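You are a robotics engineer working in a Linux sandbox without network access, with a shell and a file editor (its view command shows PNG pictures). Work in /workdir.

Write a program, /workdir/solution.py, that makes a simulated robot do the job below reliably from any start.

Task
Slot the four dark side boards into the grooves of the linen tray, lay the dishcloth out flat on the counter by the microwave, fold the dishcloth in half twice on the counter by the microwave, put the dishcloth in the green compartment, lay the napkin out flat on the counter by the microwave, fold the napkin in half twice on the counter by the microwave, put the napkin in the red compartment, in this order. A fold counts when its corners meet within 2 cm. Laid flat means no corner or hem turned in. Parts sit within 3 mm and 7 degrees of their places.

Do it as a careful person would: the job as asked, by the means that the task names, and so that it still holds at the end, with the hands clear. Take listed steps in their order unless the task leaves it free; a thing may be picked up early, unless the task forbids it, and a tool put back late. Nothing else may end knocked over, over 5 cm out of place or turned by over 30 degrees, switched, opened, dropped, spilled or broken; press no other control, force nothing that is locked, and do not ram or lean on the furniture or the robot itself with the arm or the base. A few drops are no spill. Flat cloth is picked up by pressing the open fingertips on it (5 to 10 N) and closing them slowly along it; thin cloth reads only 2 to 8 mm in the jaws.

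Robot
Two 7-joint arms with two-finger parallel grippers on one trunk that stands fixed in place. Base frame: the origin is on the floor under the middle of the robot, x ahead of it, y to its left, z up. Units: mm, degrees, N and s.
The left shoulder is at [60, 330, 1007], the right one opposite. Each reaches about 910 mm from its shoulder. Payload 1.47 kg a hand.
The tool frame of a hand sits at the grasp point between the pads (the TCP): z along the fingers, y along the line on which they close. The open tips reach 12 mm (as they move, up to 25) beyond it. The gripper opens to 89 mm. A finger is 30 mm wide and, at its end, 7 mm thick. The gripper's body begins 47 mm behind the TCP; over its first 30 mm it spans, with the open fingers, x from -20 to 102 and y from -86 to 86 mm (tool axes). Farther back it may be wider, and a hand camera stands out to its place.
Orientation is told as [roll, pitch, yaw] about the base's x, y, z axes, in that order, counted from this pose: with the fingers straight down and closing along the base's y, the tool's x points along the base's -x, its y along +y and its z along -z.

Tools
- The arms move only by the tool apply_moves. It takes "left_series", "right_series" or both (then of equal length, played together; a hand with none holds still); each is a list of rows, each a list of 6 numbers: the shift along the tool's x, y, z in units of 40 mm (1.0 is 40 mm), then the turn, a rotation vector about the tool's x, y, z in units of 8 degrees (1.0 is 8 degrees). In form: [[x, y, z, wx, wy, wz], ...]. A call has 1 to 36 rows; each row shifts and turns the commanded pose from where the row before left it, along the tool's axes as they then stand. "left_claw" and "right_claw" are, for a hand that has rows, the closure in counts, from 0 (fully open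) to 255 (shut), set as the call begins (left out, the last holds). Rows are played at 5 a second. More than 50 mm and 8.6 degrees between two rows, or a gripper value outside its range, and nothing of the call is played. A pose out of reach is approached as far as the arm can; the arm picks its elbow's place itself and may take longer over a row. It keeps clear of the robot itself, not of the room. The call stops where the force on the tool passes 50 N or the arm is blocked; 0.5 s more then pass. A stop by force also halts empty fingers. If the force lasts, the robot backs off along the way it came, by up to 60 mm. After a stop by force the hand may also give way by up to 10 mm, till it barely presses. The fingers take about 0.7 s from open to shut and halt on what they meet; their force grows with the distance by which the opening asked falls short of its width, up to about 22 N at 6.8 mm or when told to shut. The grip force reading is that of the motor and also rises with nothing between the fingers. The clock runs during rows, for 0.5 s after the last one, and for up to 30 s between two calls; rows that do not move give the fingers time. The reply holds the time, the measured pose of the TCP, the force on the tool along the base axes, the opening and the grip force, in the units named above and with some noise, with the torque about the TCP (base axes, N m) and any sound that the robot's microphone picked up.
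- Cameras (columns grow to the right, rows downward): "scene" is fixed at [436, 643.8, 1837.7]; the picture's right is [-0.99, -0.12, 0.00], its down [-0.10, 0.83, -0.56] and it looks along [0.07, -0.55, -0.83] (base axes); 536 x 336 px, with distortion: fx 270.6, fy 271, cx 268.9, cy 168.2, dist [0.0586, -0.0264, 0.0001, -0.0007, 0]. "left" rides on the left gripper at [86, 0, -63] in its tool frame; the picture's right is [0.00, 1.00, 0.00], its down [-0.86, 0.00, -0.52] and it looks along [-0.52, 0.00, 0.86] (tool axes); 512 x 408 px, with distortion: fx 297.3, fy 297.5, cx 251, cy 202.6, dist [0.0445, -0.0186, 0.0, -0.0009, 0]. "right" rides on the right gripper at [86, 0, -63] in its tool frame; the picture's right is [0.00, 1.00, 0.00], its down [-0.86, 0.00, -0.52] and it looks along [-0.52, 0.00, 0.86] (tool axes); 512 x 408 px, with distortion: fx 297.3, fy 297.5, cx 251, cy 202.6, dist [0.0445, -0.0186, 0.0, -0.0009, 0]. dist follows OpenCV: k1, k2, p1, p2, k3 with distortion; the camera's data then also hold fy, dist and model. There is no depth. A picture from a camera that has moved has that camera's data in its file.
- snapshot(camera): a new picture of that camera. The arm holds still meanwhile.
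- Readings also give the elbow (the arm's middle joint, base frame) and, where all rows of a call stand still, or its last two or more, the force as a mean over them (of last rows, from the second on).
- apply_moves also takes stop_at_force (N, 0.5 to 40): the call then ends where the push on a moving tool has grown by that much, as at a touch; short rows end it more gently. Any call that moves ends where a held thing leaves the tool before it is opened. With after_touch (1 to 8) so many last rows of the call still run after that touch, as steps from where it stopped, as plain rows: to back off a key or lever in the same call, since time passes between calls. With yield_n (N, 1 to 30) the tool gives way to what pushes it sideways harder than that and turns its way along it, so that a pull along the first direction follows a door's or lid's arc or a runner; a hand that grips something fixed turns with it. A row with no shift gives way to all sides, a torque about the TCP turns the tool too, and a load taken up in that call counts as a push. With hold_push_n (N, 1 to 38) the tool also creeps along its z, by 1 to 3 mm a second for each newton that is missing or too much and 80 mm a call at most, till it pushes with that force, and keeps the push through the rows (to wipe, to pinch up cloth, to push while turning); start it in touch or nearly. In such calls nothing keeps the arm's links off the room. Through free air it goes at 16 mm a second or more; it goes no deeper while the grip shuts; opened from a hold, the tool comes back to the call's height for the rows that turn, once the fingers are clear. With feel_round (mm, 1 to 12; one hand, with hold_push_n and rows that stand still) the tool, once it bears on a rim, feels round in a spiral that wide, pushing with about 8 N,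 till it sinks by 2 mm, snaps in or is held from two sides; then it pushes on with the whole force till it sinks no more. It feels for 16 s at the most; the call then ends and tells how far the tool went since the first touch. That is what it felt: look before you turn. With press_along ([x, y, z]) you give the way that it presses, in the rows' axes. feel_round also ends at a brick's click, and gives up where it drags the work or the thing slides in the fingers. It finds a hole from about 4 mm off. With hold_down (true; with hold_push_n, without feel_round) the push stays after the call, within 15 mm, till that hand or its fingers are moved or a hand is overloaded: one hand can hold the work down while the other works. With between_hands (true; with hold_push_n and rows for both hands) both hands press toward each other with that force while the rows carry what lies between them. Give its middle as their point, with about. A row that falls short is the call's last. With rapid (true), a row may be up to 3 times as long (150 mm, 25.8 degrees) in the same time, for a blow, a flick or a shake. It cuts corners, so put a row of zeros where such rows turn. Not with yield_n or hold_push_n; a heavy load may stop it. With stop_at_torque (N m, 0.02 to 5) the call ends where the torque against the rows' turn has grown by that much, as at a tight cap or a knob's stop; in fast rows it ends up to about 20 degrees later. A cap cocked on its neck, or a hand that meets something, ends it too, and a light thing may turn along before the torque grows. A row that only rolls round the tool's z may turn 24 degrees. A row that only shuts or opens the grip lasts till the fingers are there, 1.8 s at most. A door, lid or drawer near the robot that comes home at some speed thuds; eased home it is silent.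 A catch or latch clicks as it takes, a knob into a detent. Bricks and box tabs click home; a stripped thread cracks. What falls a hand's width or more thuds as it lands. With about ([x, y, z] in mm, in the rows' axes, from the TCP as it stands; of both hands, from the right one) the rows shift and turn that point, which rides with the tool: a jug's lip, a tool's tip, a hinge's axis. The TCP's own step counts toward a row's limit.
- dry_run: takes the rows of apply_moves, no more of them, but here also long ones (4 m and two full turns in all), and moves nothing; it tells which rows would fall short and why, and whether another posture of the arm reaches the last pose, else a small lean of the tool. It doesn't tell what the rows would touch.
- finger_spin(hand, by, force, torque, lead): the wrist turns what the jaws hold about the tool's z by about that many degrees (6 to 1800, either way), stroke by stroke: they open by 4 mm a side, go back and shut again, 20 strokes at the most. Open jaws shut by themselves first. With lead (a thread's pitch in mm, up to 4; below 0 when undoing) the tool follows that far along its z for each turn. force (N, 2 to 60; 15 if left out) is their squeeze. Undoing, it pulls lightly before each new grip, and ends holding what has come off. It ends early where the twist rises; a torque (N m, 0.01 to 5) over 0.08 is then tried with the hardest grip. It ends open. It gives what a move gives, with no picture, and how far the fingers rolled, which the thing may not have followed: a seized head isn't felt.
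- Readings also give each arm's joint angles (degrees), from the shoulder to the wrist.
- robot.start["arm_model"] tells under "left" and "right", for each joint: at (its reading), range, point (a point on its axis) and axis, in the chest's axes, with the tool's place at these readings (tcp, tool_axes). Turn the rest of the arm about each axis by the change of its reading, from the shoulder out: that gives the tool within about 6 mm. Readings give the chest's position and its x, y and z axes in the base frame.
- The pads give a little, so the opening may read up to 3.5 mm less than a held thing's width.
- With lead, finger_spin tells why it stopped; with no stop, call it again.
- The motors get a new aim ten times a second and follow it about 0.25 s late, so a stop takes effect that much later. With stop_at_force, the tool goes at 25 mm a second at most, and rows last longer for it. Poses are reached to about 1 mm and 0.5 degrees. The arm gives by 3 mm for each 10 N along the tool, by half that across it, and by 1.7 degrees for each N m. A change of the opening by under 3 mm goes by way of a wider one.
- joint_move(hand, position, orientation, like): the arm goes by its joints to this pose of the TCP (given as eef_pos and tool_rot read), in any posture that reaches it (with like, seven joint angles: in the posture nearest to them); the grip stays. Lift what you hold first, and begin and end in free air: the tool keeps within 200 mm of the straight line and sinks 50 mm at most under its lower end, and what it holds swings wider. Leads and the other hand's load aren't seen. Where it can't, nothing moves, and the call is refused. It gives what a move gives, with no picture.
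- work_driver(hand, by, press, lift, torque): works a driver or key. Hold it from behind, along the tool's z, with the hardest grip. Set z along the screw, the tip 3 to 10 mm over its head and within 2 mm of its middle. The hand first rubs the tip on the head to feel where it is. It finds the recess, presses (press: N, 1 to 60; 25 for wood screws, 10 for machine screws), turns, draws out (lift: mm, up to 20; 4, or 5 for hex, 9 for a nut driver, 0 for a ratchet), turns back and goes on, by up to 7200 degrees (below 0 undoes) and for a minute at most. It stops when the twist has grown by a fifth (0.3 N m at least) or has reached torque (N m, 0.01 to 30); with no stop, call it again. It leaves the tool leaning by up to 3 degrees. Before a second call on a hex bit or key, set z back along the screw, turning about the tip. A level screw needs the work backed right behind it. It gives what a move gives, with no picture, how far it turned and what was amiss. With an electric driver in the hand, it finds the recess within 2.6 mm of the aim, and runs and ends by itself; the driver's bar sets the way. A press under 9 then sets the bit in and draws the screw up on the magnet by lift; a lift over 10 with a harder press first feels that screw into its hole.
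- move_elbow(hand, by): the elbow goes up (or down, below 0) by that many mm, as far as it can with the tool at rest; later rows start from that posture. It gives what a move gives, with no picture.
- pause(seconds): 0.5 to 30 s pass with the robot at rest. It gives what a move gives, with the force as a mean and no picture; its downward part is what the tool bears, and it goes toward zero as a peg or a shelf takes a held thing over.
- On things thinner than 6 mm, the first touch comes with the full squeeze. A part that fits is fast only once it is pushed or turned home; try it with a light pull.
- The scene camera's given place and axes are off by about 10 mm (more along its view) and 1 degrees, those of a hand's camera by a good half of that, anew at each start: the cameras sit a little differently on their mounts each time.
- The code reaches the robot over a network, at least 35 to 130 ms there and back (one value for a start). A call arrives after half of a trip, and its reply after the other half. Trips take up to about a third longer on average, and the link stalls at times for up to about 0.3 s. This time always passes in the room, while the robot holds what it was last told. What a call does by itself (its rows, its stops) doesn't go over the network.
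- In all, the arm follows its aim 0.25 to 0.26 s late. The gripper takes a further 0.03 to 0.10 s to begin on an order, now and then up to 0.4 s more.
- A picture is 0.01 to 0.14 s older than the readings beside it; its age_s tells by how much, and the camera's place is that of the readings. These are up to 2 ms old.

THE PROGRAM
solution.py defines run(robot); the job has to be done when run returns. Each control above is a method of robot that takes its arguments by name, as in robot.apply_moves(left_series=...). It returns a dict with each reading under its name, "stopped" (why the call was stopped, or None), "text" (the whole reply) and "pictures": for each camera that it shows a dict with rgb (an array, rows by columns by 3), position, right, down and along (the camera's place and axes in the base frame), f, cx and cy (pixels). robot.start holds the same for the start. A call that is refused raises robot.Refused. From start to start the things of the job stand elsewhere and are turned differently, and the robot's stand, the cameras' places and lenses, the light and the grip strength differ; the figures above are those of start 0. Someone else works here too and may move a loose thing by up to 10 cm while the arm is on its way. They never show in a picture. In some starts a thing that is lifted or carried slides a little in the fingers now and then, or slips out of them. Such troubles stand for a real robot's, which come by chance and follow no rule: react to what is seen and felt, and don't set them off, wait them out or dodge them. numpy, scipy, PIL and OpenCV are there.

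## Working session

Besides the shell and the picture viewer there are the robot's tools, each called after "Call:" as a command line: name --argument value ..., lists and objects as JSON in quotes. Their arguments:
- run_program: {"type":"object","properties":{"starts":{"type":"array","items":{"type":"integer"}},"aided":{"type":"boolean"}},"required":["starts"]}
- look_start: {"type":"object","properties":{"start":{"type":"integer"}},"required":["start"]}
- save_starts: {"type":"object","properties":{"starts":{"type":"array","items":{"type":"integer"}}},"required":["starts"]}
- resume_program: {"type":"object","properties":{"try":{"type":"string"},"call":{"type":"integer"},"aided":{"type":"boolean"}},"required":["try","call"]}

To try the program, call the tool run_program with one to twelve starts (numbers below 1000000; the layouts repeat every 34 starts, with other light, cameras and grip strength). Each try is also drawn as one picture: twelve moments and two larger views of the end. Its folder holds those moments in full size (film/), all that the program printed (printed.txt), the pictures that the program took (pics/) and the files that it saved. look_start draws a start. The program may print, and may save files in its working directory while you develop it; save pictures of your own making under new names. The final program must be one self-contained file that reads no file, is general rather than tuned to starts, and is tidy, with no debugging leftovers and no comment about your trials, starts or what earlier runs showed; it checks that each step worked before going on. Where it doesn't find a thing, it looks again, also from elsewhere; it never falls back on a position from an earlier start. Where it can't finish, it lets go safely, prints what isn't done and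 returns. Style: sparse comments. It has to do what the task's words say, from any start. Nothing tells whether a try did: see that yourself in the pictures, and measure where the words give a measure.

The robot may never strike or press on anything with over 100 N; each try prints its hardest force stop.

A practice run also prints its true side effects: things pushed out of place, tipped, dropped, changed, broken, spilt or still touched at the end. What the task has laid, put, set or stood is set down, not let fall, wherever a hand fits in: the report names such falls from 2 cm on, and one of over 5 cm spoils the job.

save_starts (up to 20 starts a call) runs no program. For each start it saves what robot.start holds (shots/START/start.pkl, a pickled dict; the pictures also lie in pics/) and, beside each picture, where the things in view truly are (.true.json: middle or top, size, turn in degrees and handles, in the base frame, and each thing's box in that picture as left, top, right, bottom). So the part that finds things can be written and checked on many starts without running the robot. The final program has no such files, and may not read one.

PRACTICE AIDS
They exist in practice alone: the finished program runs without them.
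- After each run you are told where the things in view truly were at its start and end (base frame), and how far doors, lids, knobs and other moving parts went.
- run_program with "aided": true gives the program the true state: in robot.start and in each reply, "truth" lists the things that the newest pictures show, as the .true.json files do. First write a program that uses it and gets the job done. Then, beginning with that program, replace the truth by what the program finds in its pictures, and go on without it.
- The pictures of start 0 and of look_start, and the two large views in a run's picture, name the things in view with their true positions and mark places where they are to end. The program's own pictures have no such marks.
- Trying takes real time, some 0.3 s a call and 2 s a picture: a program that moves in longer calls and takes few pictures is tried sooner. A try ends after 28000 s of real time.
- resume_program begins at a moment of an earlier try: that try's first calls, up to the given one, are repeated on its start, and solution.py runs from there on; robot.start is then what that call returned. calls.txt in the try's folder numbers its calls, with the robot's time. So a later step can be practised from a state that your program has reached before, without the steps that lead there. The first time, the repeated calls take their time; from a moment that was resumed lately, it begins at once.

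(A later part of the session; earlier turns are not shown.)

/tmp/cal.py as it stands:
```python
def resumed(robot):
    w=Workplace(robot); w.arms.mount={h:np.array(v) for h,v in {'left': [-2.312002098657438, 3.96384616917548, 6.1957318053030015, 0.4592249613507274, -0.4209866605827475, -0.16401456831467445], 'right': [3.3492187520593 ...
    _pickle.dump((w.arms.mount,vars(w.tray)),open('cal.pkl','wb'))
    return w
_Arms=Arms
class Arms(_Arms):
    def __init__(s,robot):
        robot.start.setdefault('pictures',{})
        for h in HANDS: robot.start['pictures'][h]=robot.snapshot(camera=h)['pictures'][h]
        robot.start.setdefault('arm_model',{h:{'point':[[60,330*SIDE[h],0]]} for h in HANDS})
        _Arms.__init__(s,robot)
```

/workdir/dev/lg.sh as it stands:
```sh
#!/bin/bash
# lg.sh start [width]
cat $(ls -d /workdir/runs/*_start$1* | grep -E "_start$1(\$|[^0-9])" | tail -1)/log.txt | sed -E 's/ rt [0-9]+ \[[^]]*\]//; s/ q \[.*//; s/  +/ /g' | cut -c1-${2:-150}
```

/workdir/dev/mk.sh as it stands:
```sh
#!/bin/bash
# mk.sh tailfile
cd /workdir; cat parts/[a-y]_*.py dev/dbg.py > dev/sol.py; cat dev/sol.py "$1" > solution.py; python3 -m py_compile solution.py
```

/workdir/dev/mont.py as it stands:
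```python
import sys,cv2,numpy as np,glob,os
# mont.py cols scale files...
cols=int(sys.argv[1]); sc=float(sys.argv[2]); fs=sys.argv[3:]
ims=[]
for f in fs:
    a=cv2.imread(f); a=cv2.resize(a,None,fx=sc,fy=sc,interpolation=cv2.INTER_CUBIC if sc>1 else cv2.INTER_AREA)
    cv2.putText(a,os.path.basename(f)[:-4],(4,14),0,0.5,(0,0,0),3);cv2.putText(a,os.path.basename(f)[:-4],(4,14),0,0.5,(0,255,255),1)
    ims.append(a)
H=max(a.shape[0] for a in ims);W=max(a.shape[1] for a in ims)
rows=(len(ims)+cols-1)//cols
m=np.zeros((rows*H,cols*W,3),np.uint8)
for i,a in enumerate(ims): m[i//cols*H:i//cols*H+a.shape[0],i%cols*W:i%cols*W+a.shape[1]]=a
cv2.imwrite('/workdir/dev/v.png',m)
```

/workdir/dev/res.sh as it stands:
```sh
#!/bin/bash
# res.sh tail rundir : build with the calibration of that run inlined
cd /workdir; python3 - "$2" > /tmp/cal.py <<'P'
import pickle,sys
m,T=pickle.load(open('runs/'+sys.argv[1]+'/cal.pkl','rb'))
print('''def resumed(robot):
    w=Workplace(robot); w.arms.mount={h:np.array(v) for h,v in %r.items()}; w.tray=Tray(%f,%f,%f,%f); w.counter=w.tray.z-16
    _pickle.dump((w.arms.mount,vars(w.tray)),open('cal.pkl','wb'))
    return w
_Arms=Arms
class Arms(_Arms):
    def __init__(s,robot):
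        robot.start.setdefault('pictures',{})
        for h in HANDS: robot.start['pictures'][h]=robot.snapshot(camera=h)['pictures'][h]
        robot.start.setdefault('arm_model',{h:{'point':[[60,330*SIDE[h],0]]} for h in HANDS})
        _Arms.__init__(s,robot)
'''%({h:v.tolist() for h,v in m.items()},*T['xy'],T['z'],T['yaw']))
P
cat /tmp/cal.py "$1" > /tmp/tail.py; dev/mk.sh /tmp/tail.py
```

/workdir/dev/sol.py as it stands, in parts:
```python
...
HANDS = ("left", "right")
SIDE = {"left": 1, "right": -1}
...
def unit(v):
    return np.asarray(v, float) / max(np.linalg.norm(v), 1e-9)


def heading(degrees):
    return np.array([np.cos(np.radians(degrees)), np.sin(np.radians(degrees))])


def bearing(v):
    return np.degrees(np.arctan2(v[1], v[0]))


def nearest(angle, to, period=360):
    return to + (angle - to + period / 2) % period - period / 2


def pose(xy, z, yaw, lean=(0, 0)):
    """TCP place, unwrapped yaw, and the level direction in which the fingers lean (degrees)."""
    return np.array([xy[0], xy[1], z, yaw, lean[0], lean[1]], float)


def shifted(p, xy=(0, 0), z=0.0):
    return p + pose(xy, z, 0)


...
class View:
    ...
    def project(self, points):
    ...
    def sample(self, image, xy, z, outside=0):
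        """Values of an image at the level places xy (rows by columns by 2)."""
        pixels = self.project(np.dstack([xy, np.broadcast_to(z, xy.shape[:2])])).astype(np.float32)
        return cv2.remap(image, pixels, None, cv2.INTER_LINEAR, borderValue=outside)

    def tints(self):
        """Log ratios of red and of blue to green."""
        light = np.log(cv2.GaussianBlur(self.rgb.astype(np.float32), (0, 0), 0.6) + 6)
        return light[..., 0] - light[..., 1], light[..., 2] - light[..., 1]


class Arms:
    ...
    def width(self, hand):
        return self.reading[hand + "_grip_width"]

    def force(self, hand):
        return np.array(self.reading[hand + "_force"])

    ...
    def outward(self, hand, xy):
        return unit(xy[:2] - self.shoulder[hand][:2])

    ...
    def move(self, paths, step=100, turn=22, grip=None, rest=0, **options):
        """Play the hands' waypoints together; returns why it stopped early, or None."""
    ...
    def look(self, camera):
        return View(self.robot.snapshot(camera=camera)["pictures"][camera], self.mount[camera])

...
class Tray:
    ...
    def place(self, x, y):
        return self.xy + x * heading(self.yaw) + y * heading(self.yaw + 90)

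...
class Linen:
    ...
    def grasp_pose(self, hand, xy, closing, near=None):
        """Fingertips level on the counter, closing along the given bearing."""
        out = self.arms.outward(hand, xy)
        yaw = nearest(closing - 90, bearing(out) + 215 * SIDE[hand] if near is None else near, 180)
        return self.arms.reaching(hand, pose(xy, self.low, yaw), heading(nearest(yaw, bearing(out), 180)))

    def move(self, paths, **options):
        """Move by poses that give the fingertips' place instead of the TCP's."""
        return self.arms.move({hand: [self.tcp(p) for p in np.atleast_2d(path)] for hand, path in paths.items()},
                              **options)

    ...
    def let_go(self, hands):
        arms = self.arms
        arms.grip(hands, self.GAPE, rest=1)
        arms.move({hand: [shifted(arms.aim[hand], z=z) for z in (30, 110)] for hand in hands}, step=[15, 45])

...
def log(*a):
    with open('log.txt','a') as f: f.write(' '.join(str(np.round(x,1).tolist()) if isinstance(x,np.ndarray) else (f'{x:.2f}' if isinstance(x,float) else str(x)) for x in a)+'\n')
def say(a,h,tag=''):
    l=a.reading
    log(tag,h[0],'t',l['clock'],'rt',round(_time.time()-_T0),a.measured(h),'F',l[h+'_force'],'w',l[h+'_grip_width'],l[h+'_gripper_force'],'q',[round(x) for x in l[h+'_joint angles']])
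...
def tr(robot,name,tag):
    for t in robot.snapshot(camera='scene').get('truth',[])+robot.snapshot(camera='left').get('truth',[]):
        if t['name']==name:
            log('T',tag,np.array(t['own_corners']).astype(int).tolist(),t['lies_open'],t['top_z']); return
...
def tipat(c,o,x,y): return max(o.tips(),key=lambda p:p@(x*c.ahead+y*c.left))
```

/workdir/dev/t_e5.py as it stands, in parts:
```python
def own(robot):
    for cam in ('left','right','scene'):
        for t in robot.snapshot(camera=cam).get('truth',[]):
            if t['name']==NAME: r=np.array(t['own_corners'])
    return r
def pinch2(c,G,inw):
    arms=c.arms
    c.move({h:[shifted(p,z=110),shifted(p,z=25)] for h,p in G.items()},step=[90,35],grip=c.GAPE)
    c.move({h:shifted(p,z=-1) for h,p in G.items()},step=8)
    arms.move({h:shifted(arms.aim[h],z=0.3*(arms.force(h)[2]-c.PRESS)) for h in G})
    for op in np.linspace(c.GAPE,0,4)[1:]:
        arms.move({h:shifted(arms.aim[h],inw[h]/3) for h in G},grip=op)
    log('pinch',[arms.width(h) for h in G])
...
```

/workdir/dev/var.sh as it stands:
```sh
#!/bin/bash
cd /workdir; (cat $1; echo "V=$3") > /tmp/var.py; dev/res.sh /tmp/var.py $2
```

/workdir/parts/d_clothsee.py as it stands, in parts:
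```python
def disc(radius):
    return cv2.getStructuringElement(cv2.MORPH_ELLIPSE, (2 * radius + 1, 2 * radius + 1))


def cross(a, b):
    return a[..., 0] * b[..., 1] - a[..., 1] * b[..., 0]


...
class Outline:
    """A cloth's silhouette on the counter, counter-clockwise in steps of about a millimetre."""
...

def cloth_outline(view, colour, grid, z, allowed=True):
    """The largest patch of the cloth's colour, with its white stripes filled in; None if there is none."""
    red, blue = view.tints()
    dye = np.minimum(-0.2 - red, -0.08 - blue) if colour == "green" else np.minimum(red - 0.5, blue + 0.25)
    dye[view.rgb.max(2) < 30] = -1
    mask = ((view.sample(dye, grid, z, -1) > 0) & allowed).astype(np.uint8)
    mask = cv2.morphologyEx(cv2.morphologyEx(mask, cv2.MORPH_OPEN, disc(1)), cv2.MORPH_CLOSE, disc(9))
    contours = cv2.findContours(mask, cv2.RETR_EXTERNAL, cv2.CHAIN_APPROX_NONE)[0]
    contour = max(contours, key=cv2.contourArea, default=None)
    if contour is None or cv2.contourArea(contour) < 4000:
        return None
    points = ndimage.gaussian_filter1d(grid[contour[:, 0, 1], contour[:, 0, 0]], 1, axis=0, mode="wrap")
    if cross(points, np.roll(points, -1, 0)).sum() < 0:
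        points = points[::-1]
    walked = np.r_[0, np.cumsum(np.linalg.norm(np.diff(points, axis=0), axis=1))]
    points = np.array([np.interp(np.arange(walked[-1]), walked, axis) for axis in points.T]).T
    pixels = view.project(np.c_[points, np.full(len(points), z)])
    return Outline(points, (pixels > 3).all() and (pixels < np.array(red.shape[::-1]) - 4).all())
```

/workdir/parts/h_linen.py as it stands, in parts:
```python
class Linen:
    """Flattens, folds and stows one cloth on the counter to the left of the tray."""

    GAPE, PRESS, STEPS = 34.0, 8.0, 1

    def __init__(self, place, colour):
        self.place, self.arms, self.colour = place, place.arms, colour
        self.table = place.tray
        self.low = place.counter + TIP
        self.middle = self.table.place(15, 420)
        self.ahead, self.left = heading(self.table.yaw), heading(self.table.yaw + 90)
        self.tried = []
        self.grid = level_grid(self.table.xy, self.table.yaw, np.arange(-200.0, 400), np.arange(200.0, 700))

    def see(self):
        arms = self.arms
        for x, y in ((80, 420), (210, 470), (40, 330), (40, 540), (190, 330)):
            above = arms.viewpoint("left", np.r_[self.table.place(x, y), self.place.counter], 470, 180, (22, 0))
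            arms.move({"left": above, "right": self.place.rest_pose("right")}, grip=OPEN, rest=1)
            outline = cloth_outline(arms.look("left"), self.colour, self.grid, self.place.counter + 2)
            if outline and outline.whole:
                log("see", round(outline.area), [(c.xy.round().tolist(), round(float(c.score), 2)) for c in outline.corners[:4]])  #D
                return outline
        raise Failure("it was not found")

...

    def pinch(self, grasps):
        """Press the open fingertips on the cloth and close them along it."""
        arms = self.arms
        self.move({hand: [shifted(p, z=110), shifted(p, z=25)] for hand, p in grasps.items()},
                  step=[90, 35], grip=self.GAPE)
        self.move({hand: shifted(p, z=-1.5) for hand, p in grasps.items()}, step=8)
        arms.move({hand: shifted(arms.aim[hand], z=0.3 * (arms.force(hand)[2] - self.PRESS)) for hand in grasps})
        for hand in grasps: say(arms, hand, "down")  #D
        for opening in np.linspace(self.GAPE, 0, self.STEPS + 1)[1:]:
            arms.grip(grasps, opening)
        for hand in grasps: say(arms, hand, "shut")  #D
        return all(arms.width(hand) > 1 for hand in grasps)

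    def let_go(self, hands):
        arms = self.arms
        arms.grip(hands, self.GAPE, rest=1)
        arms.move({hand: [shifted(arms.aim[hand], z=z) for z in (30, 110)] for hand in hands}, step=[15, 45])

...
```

Call:
resume_program --try "015_start4" --call 72 --aided true

```text
start 4: the program ran to its end; ended at 162 s after 60 calls; force stops 0; side effects: none; picture: runs/017_start4/film.png
truly, at the start (base frame, mm): side board middle [505.0, -383.0, 942.0], turned 2.0 degrees; side board middle [507.0, -417.0, 942.0], turned 2.0 degrees; side board middle [508.0, -451.0, 942.0], turned 2.0 degrees; side board middle [509.0, -485.0, 942.0], turned 2.0 degrees; dishcloth middle [631.0, 150.0, 929.0], its own corners [[591.0, 243.0, 929.0], [698.0, 179.0, 911.0], [693.0, 146.0, 920.0], [516.0, 171.0, 911.0]], 26% lying open; counter by the microwave top [630.0, 250.0, 910.0], turned -90.0 degrees; green compartment top [502.0, -242.0, 926.0], turned -90.0 degrees; napkin middle [775.0, 393.0, 933.0], its own corners [[786.0, 369.0, 911.0], [751.0, 288.0, 913.0], [796.0, 324.0, 911.0], [776.0, 477.0, 911.0]], 20% lying open; red compartment top [502.0, -48.0, 926.0], turned -90.0 degrees; linen tray middle [505.0, -145.0, 933.0], turned -90.0 degrees; slotted rack middle [507.0, -434.0, 918.0], turned -88.0 degrees
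truly, at the end (base frame, mm): side board middle [505.0, -383.0, 942.0], turned 2.0 degrees; side board middle [507.0, -417.0, 942.0], turned 2.0 degrees; side board middle [508.0, -451.0, 942.0], turned 2.0 degrees; side board middle [509.0, -485.0, 942.0], turned 2.0 degrees; dishcloth middle [517.0, -242.0, 937.0], its own corners [[503.0, -194.0, 946.0], [537.0, -208.0, 927.0], [529.0, -171.0, 932.0], [429.0, -228.0, 935.0]], 24% lying open; counter by the microwave top [630.0, 250.0, 910.0], turned -90.0 degrees; green compartment top [502.0, -242.0, 926.0], turned -90.0 degrees; napkin middle [775.0, 393.0, 933.0], its own corners [[786.0, 369.0, 911.0], [751.0, 288.0, 913.0], [796.0, 324.0, 911.0], [776.0, 477.0, 911.0]], 20% lying open; red compartment top [502.0, -48.0, 926.0], turned -90.0 degrees; linen tray middle [505.0, -145.0, 933.0], turned -90.0 degrees; slotted rack middle [507.0, -434.0, 918.0], turned -88.0 degrees; cheddar strip middle [457.0, -572.0, 920.0], turned -2.0 degrees; cheddar strip middle [553.0, -572.0, 920.0], turned 2.0 degrees; bread slice middle [712.0, -269.0, 928.0]; bread slice middle [710.0, -113.0, 928.0]; ham strip middle [457.0, -644.0, 921.0], turned -2.0 degrees
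truly, parts that move: microwave timer dial turns from 0 (shut) to 300 (open) degrees: 0 at the start, 0 to 0 on the way, 0 at the end; microwave power dial turns from 0 (shut) to 180 (open) degrees: 180 at the start, 180 to 180 on the way, 180 at the end; microwave door turns from 0 (shut) to 100 (open) degrees: 0 at the start, 0 to 0 on the way, 0 at the end
```

```bash
cd /workdir; dev/lg.sh 4 | grep -v ^see; python3 dev/mont.py 8 0.46 $(for r in 016 017; do ls runs/${r}_start4/pics/*left.png | tail -10 | sed -n '1,3p;5,7p;9,10p'; done)
```

```text
pinch [1.4, 2.3]
mid [[482, 371, 987], [463, 152, 982], [384, 120, 911], [391, 404, 911]]
end [[430, 384, 925], [405, 142, 922], [382, 123, 911], [388, 402, 912]] [1.4, 2.3]
T f1 [[436, 386, 915], [413, 144, 917], [381, 121, 911], [388, 403, 911]] 0.44 940.00
pinch [3.8]
mid [[436, 380, 916], [389, 266, 988], [439, 261, 989], [388, 398, 911]]
end [[437, 383, 915], [429, 328, 966], [452, 311, 936], [389, 399, 911]]
T f2 [[437, 382, 916], [452, 338, 955], [461, 310, 921], [389, 399, 911]] 0.20 957.00
pinch [2.1]
air [[503, 314, 1108], [467, 263, 911], [493, 299, 943], [374, 265, 911]]
T stow [[503, -194, 946], [537, -208, 927], [529, -171, 932], [429, -228, 935]] 0.24 974.00
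```

View /workdir/dev/v.png

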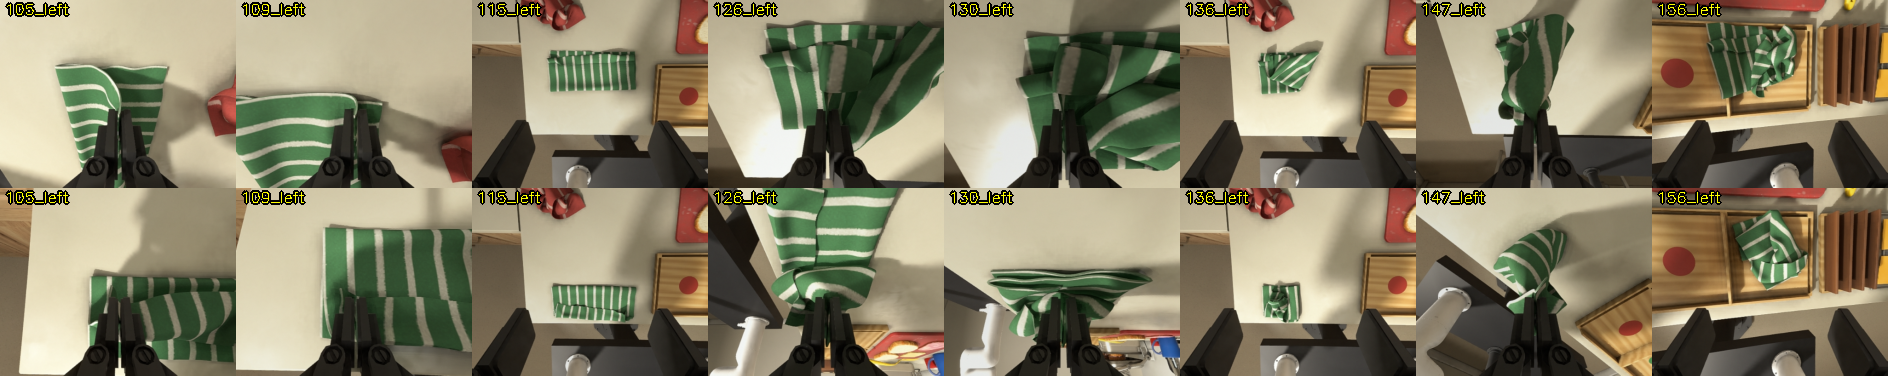

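```bash
cd /workdir && python3 - <<'E'
import cv2,numpy as np,glob
def cr(f,r0,r1,c0,c1): 
    a=cv2.imread('runs/'+f)[r0:r1,c0:c1]; k=400/(r1-r0); return cv2.resize(a,(int((c1-c0)*k),400),interpolation=cv2.INTER_CUBIC)
a=[cr('016_start4/pics/115_left.png',75,205,175,375),cr('017_start4/pics/115_left.png',160,290,185,380),cr('016_start4/pics/136_left.png',70,200,180,340)]
cv2.imwrite('dev/v.png',np.hstack(a))
E
```

```text
(no output)
```

View /workdir/dev/v.png

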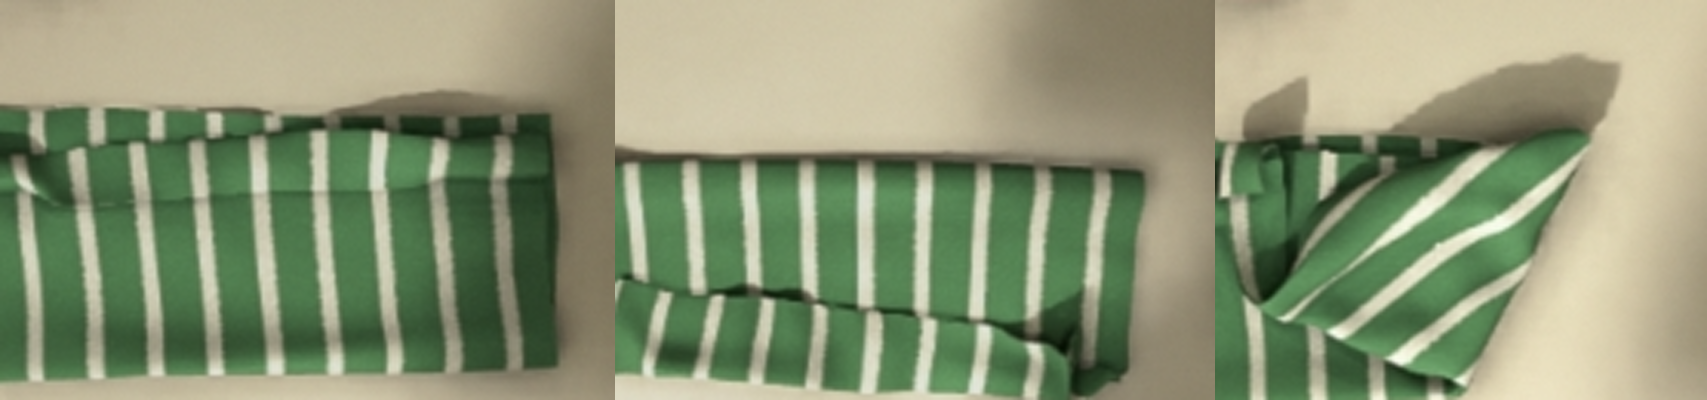

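```bash
cd /workdir && cp dev/t_e5.py dev/t_e6.py && cat >> dev/t_e6.py <<'E'
def fold1(c,o,gape,ix,iy,fx,hz):
    G={};c.GAPE=gape; robot=c.arms.robot; u=c.ahead
    for h in HANDS:
        s=SIDE[h]; a=tipat(c,o,-1,s)
        G[h]=c.grasp_pose(h,a+ix*u-s*iy*c.left,bearing(u),s*230)
    pinch2(c,G,{h:0*u for h in HANDS})
    at=lambda h,x,z:pose(c.middle+x*u+SIDE[h]*(139-iy)*c.left,c.low+z,G[h][3])
    c.move({h:[at(h,*q) for q in((-90,140),(-100,280),(-100,280),(-80,245),(50,125),(-10,70))] for h in HANDS},step=[35,35,35,20,20,20])
    q=own(robot); log('mid',q.astype(int).tolist()); P={}
    for h in HANDS:
        s=SIDE[h]; b=max(q[q[:,2]<920][:,:2],key=lambda p:p[1]*s); e=pose(b+fx*u-s*iy*c.left,c.low+hz,G[h][3])
        P[h]=[shifted(e,10*u,15),e]
    c.move(P,step=15); log('end',own(robot).astype(int).tolist(),[c.arms.width(h) for h in HANDS])
    c.let_go(HANDS)
def fold2(c,o,gape,ins,tilt,press,inw,fin,hz):
    a=(tipat(c,o,1,1)+tipat(c,o,-1,1))/2; u=-c.left; c.GAPE=gape; c.PRESS=press; robot=c.arms.robot
    g=pose(a+ins*u,c.low+1,180,tilt*u)
    pinch2(c,{'left':g},{'left':inw*u})
    at=lambda x,z:pose(o.centre+x*u,c.low+z,180)
    c.move({'left':[at(*q) for q in((-90,140),(-100,280),(-100,280),(-80,245),(50,125),(-10,70))]},step=[35,35,35,20,20,20])
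    q=own(robot); log('mid',q.astype(int).tolist())
    e=pose((o.centre[0],q[q[:,2]<925][:,1].mean()-fin),c.low+hz,180)
    c.move({'left':[shifted(e,10*u,15),e]},step=15); log('end',own(robot).astype(int).tolist())
    c.let_go(['left'])
E
dev/var.sh dev/t_e6.py 013_start4 "[(40,10,18,18,12),(44,10,1.5,8,15,18,14),None]"
```

```text
(no output)
```

Call:
resume_program --try "015_start4" --call 72 --aided true

```text
start 4: the program ran to its end; ended at 144 s after 44 calls; force stops 0; side effects: none; picture: runs/018_start4/film.png
truly, at the start (base frame, mm): side board middle [505.0, -383.0, 942.0], turned 2.0 degrees; side board middle [507.0, -417.0, 942.0], turned 2.0 degrees; side board middle [508.0, -451.0, 942.0], turned 2.0 degrees; side board middle [509.0, -485.0, 942.0], turned 2.0 degrees; dishcloth middle [631.0, 150.0, 929.0], its own corners [[591.0, 243.0, 929.0], [698.0, 179.0, 911.0], [693.0, 146.0, 920.0], [516.0, 171.0, 911.0]], 26% lying open; counter by the microwave top [630.0, 250.0, 910.0], turned -90.0 degrees; green compartment top [502.0, -242.0, 926.0], turned -90.0 degrees; napkin middle [775.0, 393.0, 933.0], its own corners [[786.0, 369.0, 911.0], [751.0, 288.0, 913.0], [796.0, 324.0, 911.0], [776.0, 477.0, 911.0]], 20% lying open; red compartment top [502.0, -48.0, 926.0], turned -90.0 degrees; linen tray middle [505.0, -145.0, 933.0], turned -90.0 degrees; slotted rack middle [507.0, -434.0, 918.0], turned -88.0 degrees
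truly, at the end (base frame, mm): side board middle [505.0, -383.0, 942.0], turned 2.0 degrees; side board middle [507.0, -417.0, 942.0], turned 2.0 degrees; side board middle [508.0, -451.0, 942.0], turned 2.0 degrees; side board middle [509.0, -485.0, 942.0], turned 2.0 degrees; dishcloth middle [499.0, 308.0, 923.0], its own corners [[446.0, 349.0, 928.0], [446.0, 365.0, 911.0], [418.0, 323.0, 912.0], [446.0, 325.0, 924.0]], 22% lying open; counter by the microwave top [630.0, 250.0, 910.0], turned -90.0 degrees; green compartment top [502.0, -242.0, 926.0], turned -90.0 degrees; napkin middle [775.0, 393.0, 933.0], its own corners [[786.0, 369.0, 911.0], [751.0, 288.0, 913.0], [796.0, 324.0, 911.0], [776.0, 477.0, 911.0]], 20% lying open; red compartment top [502.0, -48.0, 926.0], turned -90.0 degrees; slotted rack middle [507.0, -434.0, 918.0], turned -88.0 degrees; cheddar strip middle [457.0, -572.0, 920.0], turned -2.0 degrees; linen tray middle [505.0, -145.0, 933.0], turned -90.0 degrees; cheddar strip middle [553.0, -572.0, 920.0], turned 2.0 degrees; bread slice middle [712.0, -269.0, 928.0]; ham strip middle [457.0, -644.0, 921.0], turned -2.0 degrees; ham strip middle [553.0, -644.0, 921.0], turned 2.0 degrees
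truly, parts that move: microwave timer dial turns from 0 (shut) to 300 (open) degrees: 0 at the start, 0 to 0 on the way, 0 at the end; microwave power dial turns from 0 (shut) to 180 (open) degrees: 180 at the start, 180 to 180 on the way, 180 at the end; microwave door turns from 0 (shut) to 100 (open) degrees: 0 at the start, 0 to 0 on the way, 0 at the end
```

```bash
cd /workdir; dev/lg.sh 4 | grep -v ^see; python3 dev/mont.py 4 0.9 $(ls runs/018_start4/pics/*left.png | tail -8 | sed -n '1p;3p;5p;7p')
```

```text
pinch [2.8, 3.3]
mid [[441, 423, 911], [438, 147, 911], [507, 133, 981], [508, 413, 984]]
end [[436, 429, 911], [433, 151, 911], [453, 143, 922], [458, 422, 926]] [2.5, 3.0]
T f1 [[436, 429, 911], [433, 151, 911], [437, 148, 914], [443, 424, 913]] 0.49 926.00
pinch [4.3]
mid [[457, 317, 1000], [445, 353, 911], [418, 323, 914], [469, 306, 1000]]
end [[463, 348, 937], [451, 360, 911], [418, 324, 913], [471, 329, 943]]
T f2 [[446, 349, 928], [446, 365, 911], [418, 323, 912], [446, 325, 924]] 0.22 949.00
```

View /workdir/dev/v.png

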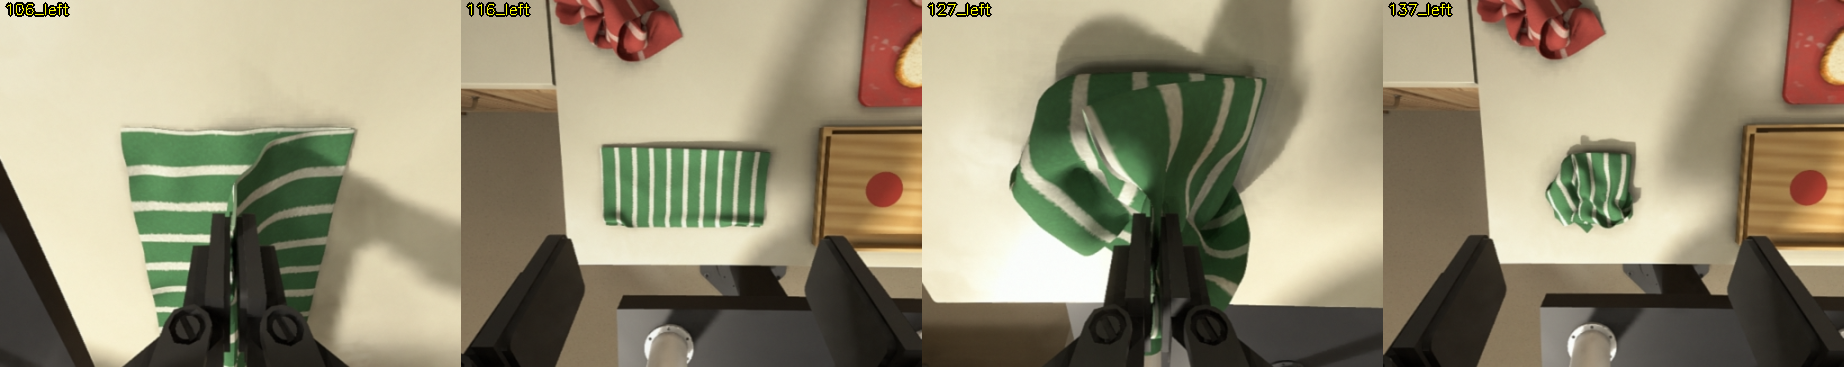

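```bash
cd /workdir && python3 - <<'E'
s=open('parts/d_clothsee.py').read()
a=s.index("def cloth_outline")
s=s[:a]+'''def cloth_outlines(view, colour, grid, z):
    """Patches of the cloth's colour with its white stripes filled in, the largest first."""
    red, blue = view.tints()
    dye = np.minimum(-0.2 - red, -0.08 - blue) if colour == "green" else np.minimum(red - 0.5, blue + 0.25)
    dye[view.rgb.max(2) < 30] = -1
    mask = (view.sample(dye, grid, z, -1) > 0).astype(np.uint8)
    mask = cv2.morphologyEx(cv2.morphologyEx(mask, cv2.MORPH_OPEN, disc(1)), cv2.MORPH_CLOSE, disc(9))
    outlines = []
    for contour in cv2.findContours(mask, cv2.RETR_EXTERNAL, cv2.CHAIN_APPROX_NONE)[0]:
        if cv2.contourArea(contour) < 2000:
            continue
        points = ndimage.gaussian_filter1d(grid[contour[:, 0, 1], contour[:, 0, 0]], 1, axis=0, mode="wrap")
        if cross(points, np.roll(points, -1, 0)).sum() < 0:
            points = points[::-1]
        walked = np.r_[0, np.cumsum(np.linalg.norm(np.diff(points, axis=0), axis=1))]
        points = np.array([np.interp(np.arange(walked[-1]), walked, axis) for axis in points.T]).T
        pixels = view.project(np.c_[points, np.full(len(points), z)])
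        outlines.append(Outline(points, (pixels > 3).all() and (pixels < np.array(red.shape[::-1]) - 4).all()))
    return sorted(outlines, key=lambda outline: -outline.area)
'''
open('parts/d_clothsee.py','w').write(s)
s=open('parts/h_linen.py').read()
s=s.replace('''            outline = cloth_outline(arms.look("left"), self.colour, self.grid, self.place.counter + 2)
            if outline and outline.whole:''','''            outline = next(iter(self.outlines("left")), None)
            if outline and outline.whole:''')
s=s.replace('''    def see(self):''','''    def outlines(self, hand):
        return cloth_outlines(self.arms.look(hand), self.colour, self.grid, self.place.counter + 2)

    def see(self):''')
a=s.index("    def pinch(self"); b=s.index("    def let_go")
s=s[:a]+'''    def pinch(self, grasps, inward):
        """Press one fingertip on the cloth, and sweep the hem up to it with the other."""
        arms = self.arms
        self.move({hand: [shifted(p, z=110), shifted(p, z=25)] for hand, p in grasps.items()},
                  step=[90, 35], grip=self.GAPE)
        self.move({hand: shifted(p, z=-0.5) for hand, p in grasps.items()}, step=8)
        for opening in np.linspace(self.GAPE, 0, 4):
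            sweep = self.GAPE / 8 * (opening < self.GAPE)
            arms.move({hand: shifted(arms.aim[hand], sweep * inward[hand],
                                     (0.1 if sweep else 0.3) * (arms.force(hand)[2] - self.PRESS))
                       for hand in grasps}, grip=opening)
            if not sweep: [say(arms, hand, "down") for hand in grasps]  #D
        for hand in grasps: say(arms, hand, "shut")  #D
        return all(arms.width(hand) > 1 for hand in grasps)

'''+s[b:]
s=s.replace("    GAPE, PRESS, STEPS = 34.0, 8.0, 1\n","    GAPE, PRESS = 42.0, 7.0\n")
s+='''
    def fold(self, outline, body, way, centre, splay, tilt):
        """Lift by the end opposite body, lay the lower half down toward way, and bring the rest back over it."""
        arms = self.arms
        tips = outline.tips()
        first = np.argmin((tips + np.roll(tips, -1, 0)) @ body)
        tips = np.roll(tips, -first, 0)
        ends, inward = dict(zip(HANDS, tips)), dict(zip(HANDS, map(unit, tips[:1:-1] - tips[:2])))
        hem, left = tips[0] - tips[1], heading(bearing(way) + 90)
        grasps = {}
        for hand in HANDS:
            yaw = nearest(bearing(inward[hand]) - 90, 240 * SIDE[hand] - (bearing(way) - bearing(body)), 180)
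            grasps[hand] = pose(ends[hand] + 9 * inward[hand] - (18 + 0.5 * splay) * SIDE[hand] * unit(hem), self.low, yaw,
                                tilt * inward[hand] - splay * SIDE[hand] * unit(hem))
        half = np.linalg.norm(grasps["left"][:2] - grasps["right"][:2]) / 2

        def held(hand, along, rise):
            return pose(centre + along * way + half * SIDE[hand] * left, self.low + rise,
                        grasps[hand][3] + nearest(bearing(way) - bearing(inward[hand]), 0), -15 * SIDE[hand] * left)

        if self.pinch(grasps, inward):
            stages = [(-83, 285), (-83, 280), (-63, 245), (67, 125), (7, 70)]
            self.move({hand: [shifted(grasps[hand], 50 * body, 200)] + [held(hand, *stage) for stage in stages]
                       for hand in HANDS}, step=[35, 30, 2, 20, 20, 20], turn=8)
            for hand in HANDS: say(arms, hand, "mid")  #D
            paths = {}
            for hand in HANDS:
                end = held(hand, -64, 12)
                expected = end[:2] + 20 * SIDE[hand] * left
                seen = [corner for patch in self.outlines(hand) for corner in patch.corners
                        if corner.inward @ unit(way - SIDE[hand] * left) > 0.9 and np.linalg.norm(corner.xy - expected) < 50]
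                log("  lower corner", expected, [(c.xy.round().tolist(), round(float(c.score), 2)) for c in seen])  #D
                if seen:
                    end[:2] = min(seen, key=lambda corner: corner.xy @ way).xy - (np.linalg.norm(hem) / 2 - half) * SIDE[hand] * left
                paths[hand] = [shifted(end, 23 * way, 15), shifted(end, 13 * way)]
            self.move(paths, step=15)
        self.let_go(HANDS)
'''
s=s.replace("240 * SIDE[hand] - (bearing(way) - bearing(body)), 180)","bearing(arms.outward(hand, centre)) + (270 if splay else 215) * SIDE[hand] - (bearing(way) - bearing(body)) / 2, 180)")
open('parts/h_linen.py','w').write(s)
E
cat > dev/t_e7.py <<'E'
def trial(robot):
    w=resumed(robot); a=w.arms; c=Linen(w,'green'); o=c.see(); N='dishcloth'
    c.fold(o,c.ahead,heading(-65),c.middle+15*c.ahead,0,0); o=c.see(); tr(robot,N,'f1')
    c.fold(o,heading(25),heading(15),c.middle-25*c.left,15,1.5); o=c.see(); tr(robot,N,'f2')
E
dev/res.sh dev/t_e7.py 013_start4
```

```text
(no output)
```

Call:
resume_program --try "015_start4" --call 72 --aided true

```text
start 4: the program ran to its end; ended at 146 s after 37 calls; force stops 0; side effects: none; picture: runs/019_start4/film.png
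truly, at the start (base frame, mm): side board middle [505.0, -383.0, 942.0], turned 2.0 degrees; side board middle [507.0, -417.0, 942.0], turned 2.0 degrees; side board middle [508.0, -451.0, 942.0], turned 2.0 degrees; side board middle [509.0, -485.0, 942.0], turned 2.0 degrees; dishcloth middle [631.0, 150.0, 929.0], its own corners [[591.0, 243.0, 929.0], [698.0, 179.0, 911.0], [693.0, 146.0, 920.0], [516.0, 171.0, 911.0]], 26% lying open; counter by the microwave top [630.0, 250.0, 910.0], turned -90.0 degrees; green compartment top [502.0, -242.0, 926.0], turned -90.0 degrees; napkin middle [775.0, 393.0, 933.0], its own corners [[786.0, 369.0, 911.0], [751.0, 288.0, 913.0], [796.0, 324.0, 911.0], [776.0, 477.0, 911.0]], 20% lying open; red compartment top [502.0, -48.0, 926.0], turned -90.0 degrees; linen tray middle [505.0, -145.0, 933.0], turned -90.0 degrees; slotted rack middle [507.0, -434.0, 918.0], turned -88.0 degrees
truly, at the end (base frame, mm): side board middle [505.0, -383.0, 942.0], turned 2.0 degrees; side board middle [507.0, -417.0, 942.0], turned 2.0 degrees; side board middle [508.0, -451.0, 942.0], turned 2.0 degrees; side board middle [509.0, -485.0, 942.0], turned 2.0 degrees; dishcloth middle [482.0, 268.0, 917.0], its own corners [[410.0, 318.0, 911.0], [423.0, 315.0, 918.0], [415.0, 324.0, 932.0], [413.0, 322.0, 916.0]], 25% lying open; counter by the microwave top [630.0, 250.0, 910.0], turned -90.0 degrees; green compartment top [502.0, -242.0, 926.0], turned -90.0 degrees; napkin middle [775.0, 393.0, 933.0], its own corners [[786.0, 369.0, 911.0], [751.0, 288.0, 913.0], [796.0, 324.0, 911.0], [776.0, 477.0, 911.0]], 20% lying open; red compartment top [502.0, -48.0, 926.0], turned -90.0 degrees; slotted rack middle [507.0, -434.0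, 918.0], turned -88.0 degrees; cheddar strip middle [457.0, -572.0, 920.0], turned -2.0 degrees; linen tray middle [505.0, -145.0, 933.0], turned -90.0 degrees; cheddar strip middle [553.0, -572.0, 920.0], turned 2.0 degrees; bread slice middle [712.0, -269.0, 928.0]; ham strip middle [457.0, -644.0, 921.0], turned -2.0 degrees; ham strip middle [553.0, -644.0, 921.0], turned 2.0 degrees
truly, parts that move: microwave door turns from 0 (shut) to 100 (open) degrees: 0 at the start, 0 to 0 on the way, 0 at the end; microwave timer dial turns from 0 (shut) to 300 (open) degrees: 0 at the start, 0 to 0 on the way, 0 at the end; microwave power dial turns from 0 (shut) to 180 (open) degrees: 180 at the start, 180 to 180 on the way, 180 at the end
```

```bash
cd /workdir; dev/lg.sh 4 | grep -v -E "^see|^down"; python3 dev/mont.py 6 0.62 $(ls runs/019_start4/pics/*left.png | tail -6 | sed -n '1,2p;4,5p') $(ls runs/019_start4/pics/*right.png | tail -2)
```

```text
shut l t 105.80 F [0.8, 1.1, 6.1] w 2.50 27.80
shut r t 105.80 F [-1.8, 0.4, 4.9] w 3.20 6.80
mid l t 115.00 F [0.0, -0.4, 0.7] w 2.50 27.50
mid r t 115.00 F [-0.1, 0.0, 0.4] w 3.00 5.00
 lower corner [633.4, 391.2] [([631.0, 387.0], 0.72)]
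 lower corner [381.8, 273.9] []
T f1 [[637, 388, 911], [389, 281, 911], [385, 279, 911], [617, 390, 911]] 0.50 930.00
shut l t 131.80 F [-1.8, 4.1, 7.9] w 2.50 28.00
shut r t 131.80 F [2.7, -3.4, 5.9] w 2.50 27.80
mid l t 138.20 F [0.0, 0.4, -0.9] w 2.60 27.60
mid r t 138.20 F [0.0, -0.4, -1.4] w 2.50 27.50
 lower corner [443.0, 288.1] [([425.0, 313.0], 0.6)]
 lower corner [472.5, 177.9] [([439.0, 197.0], 0.5)]
T f2 [[410, 318, 911], [423, 315, 918], [415, 324, 932], [413, 322, 916]] 0.25 943.00
```

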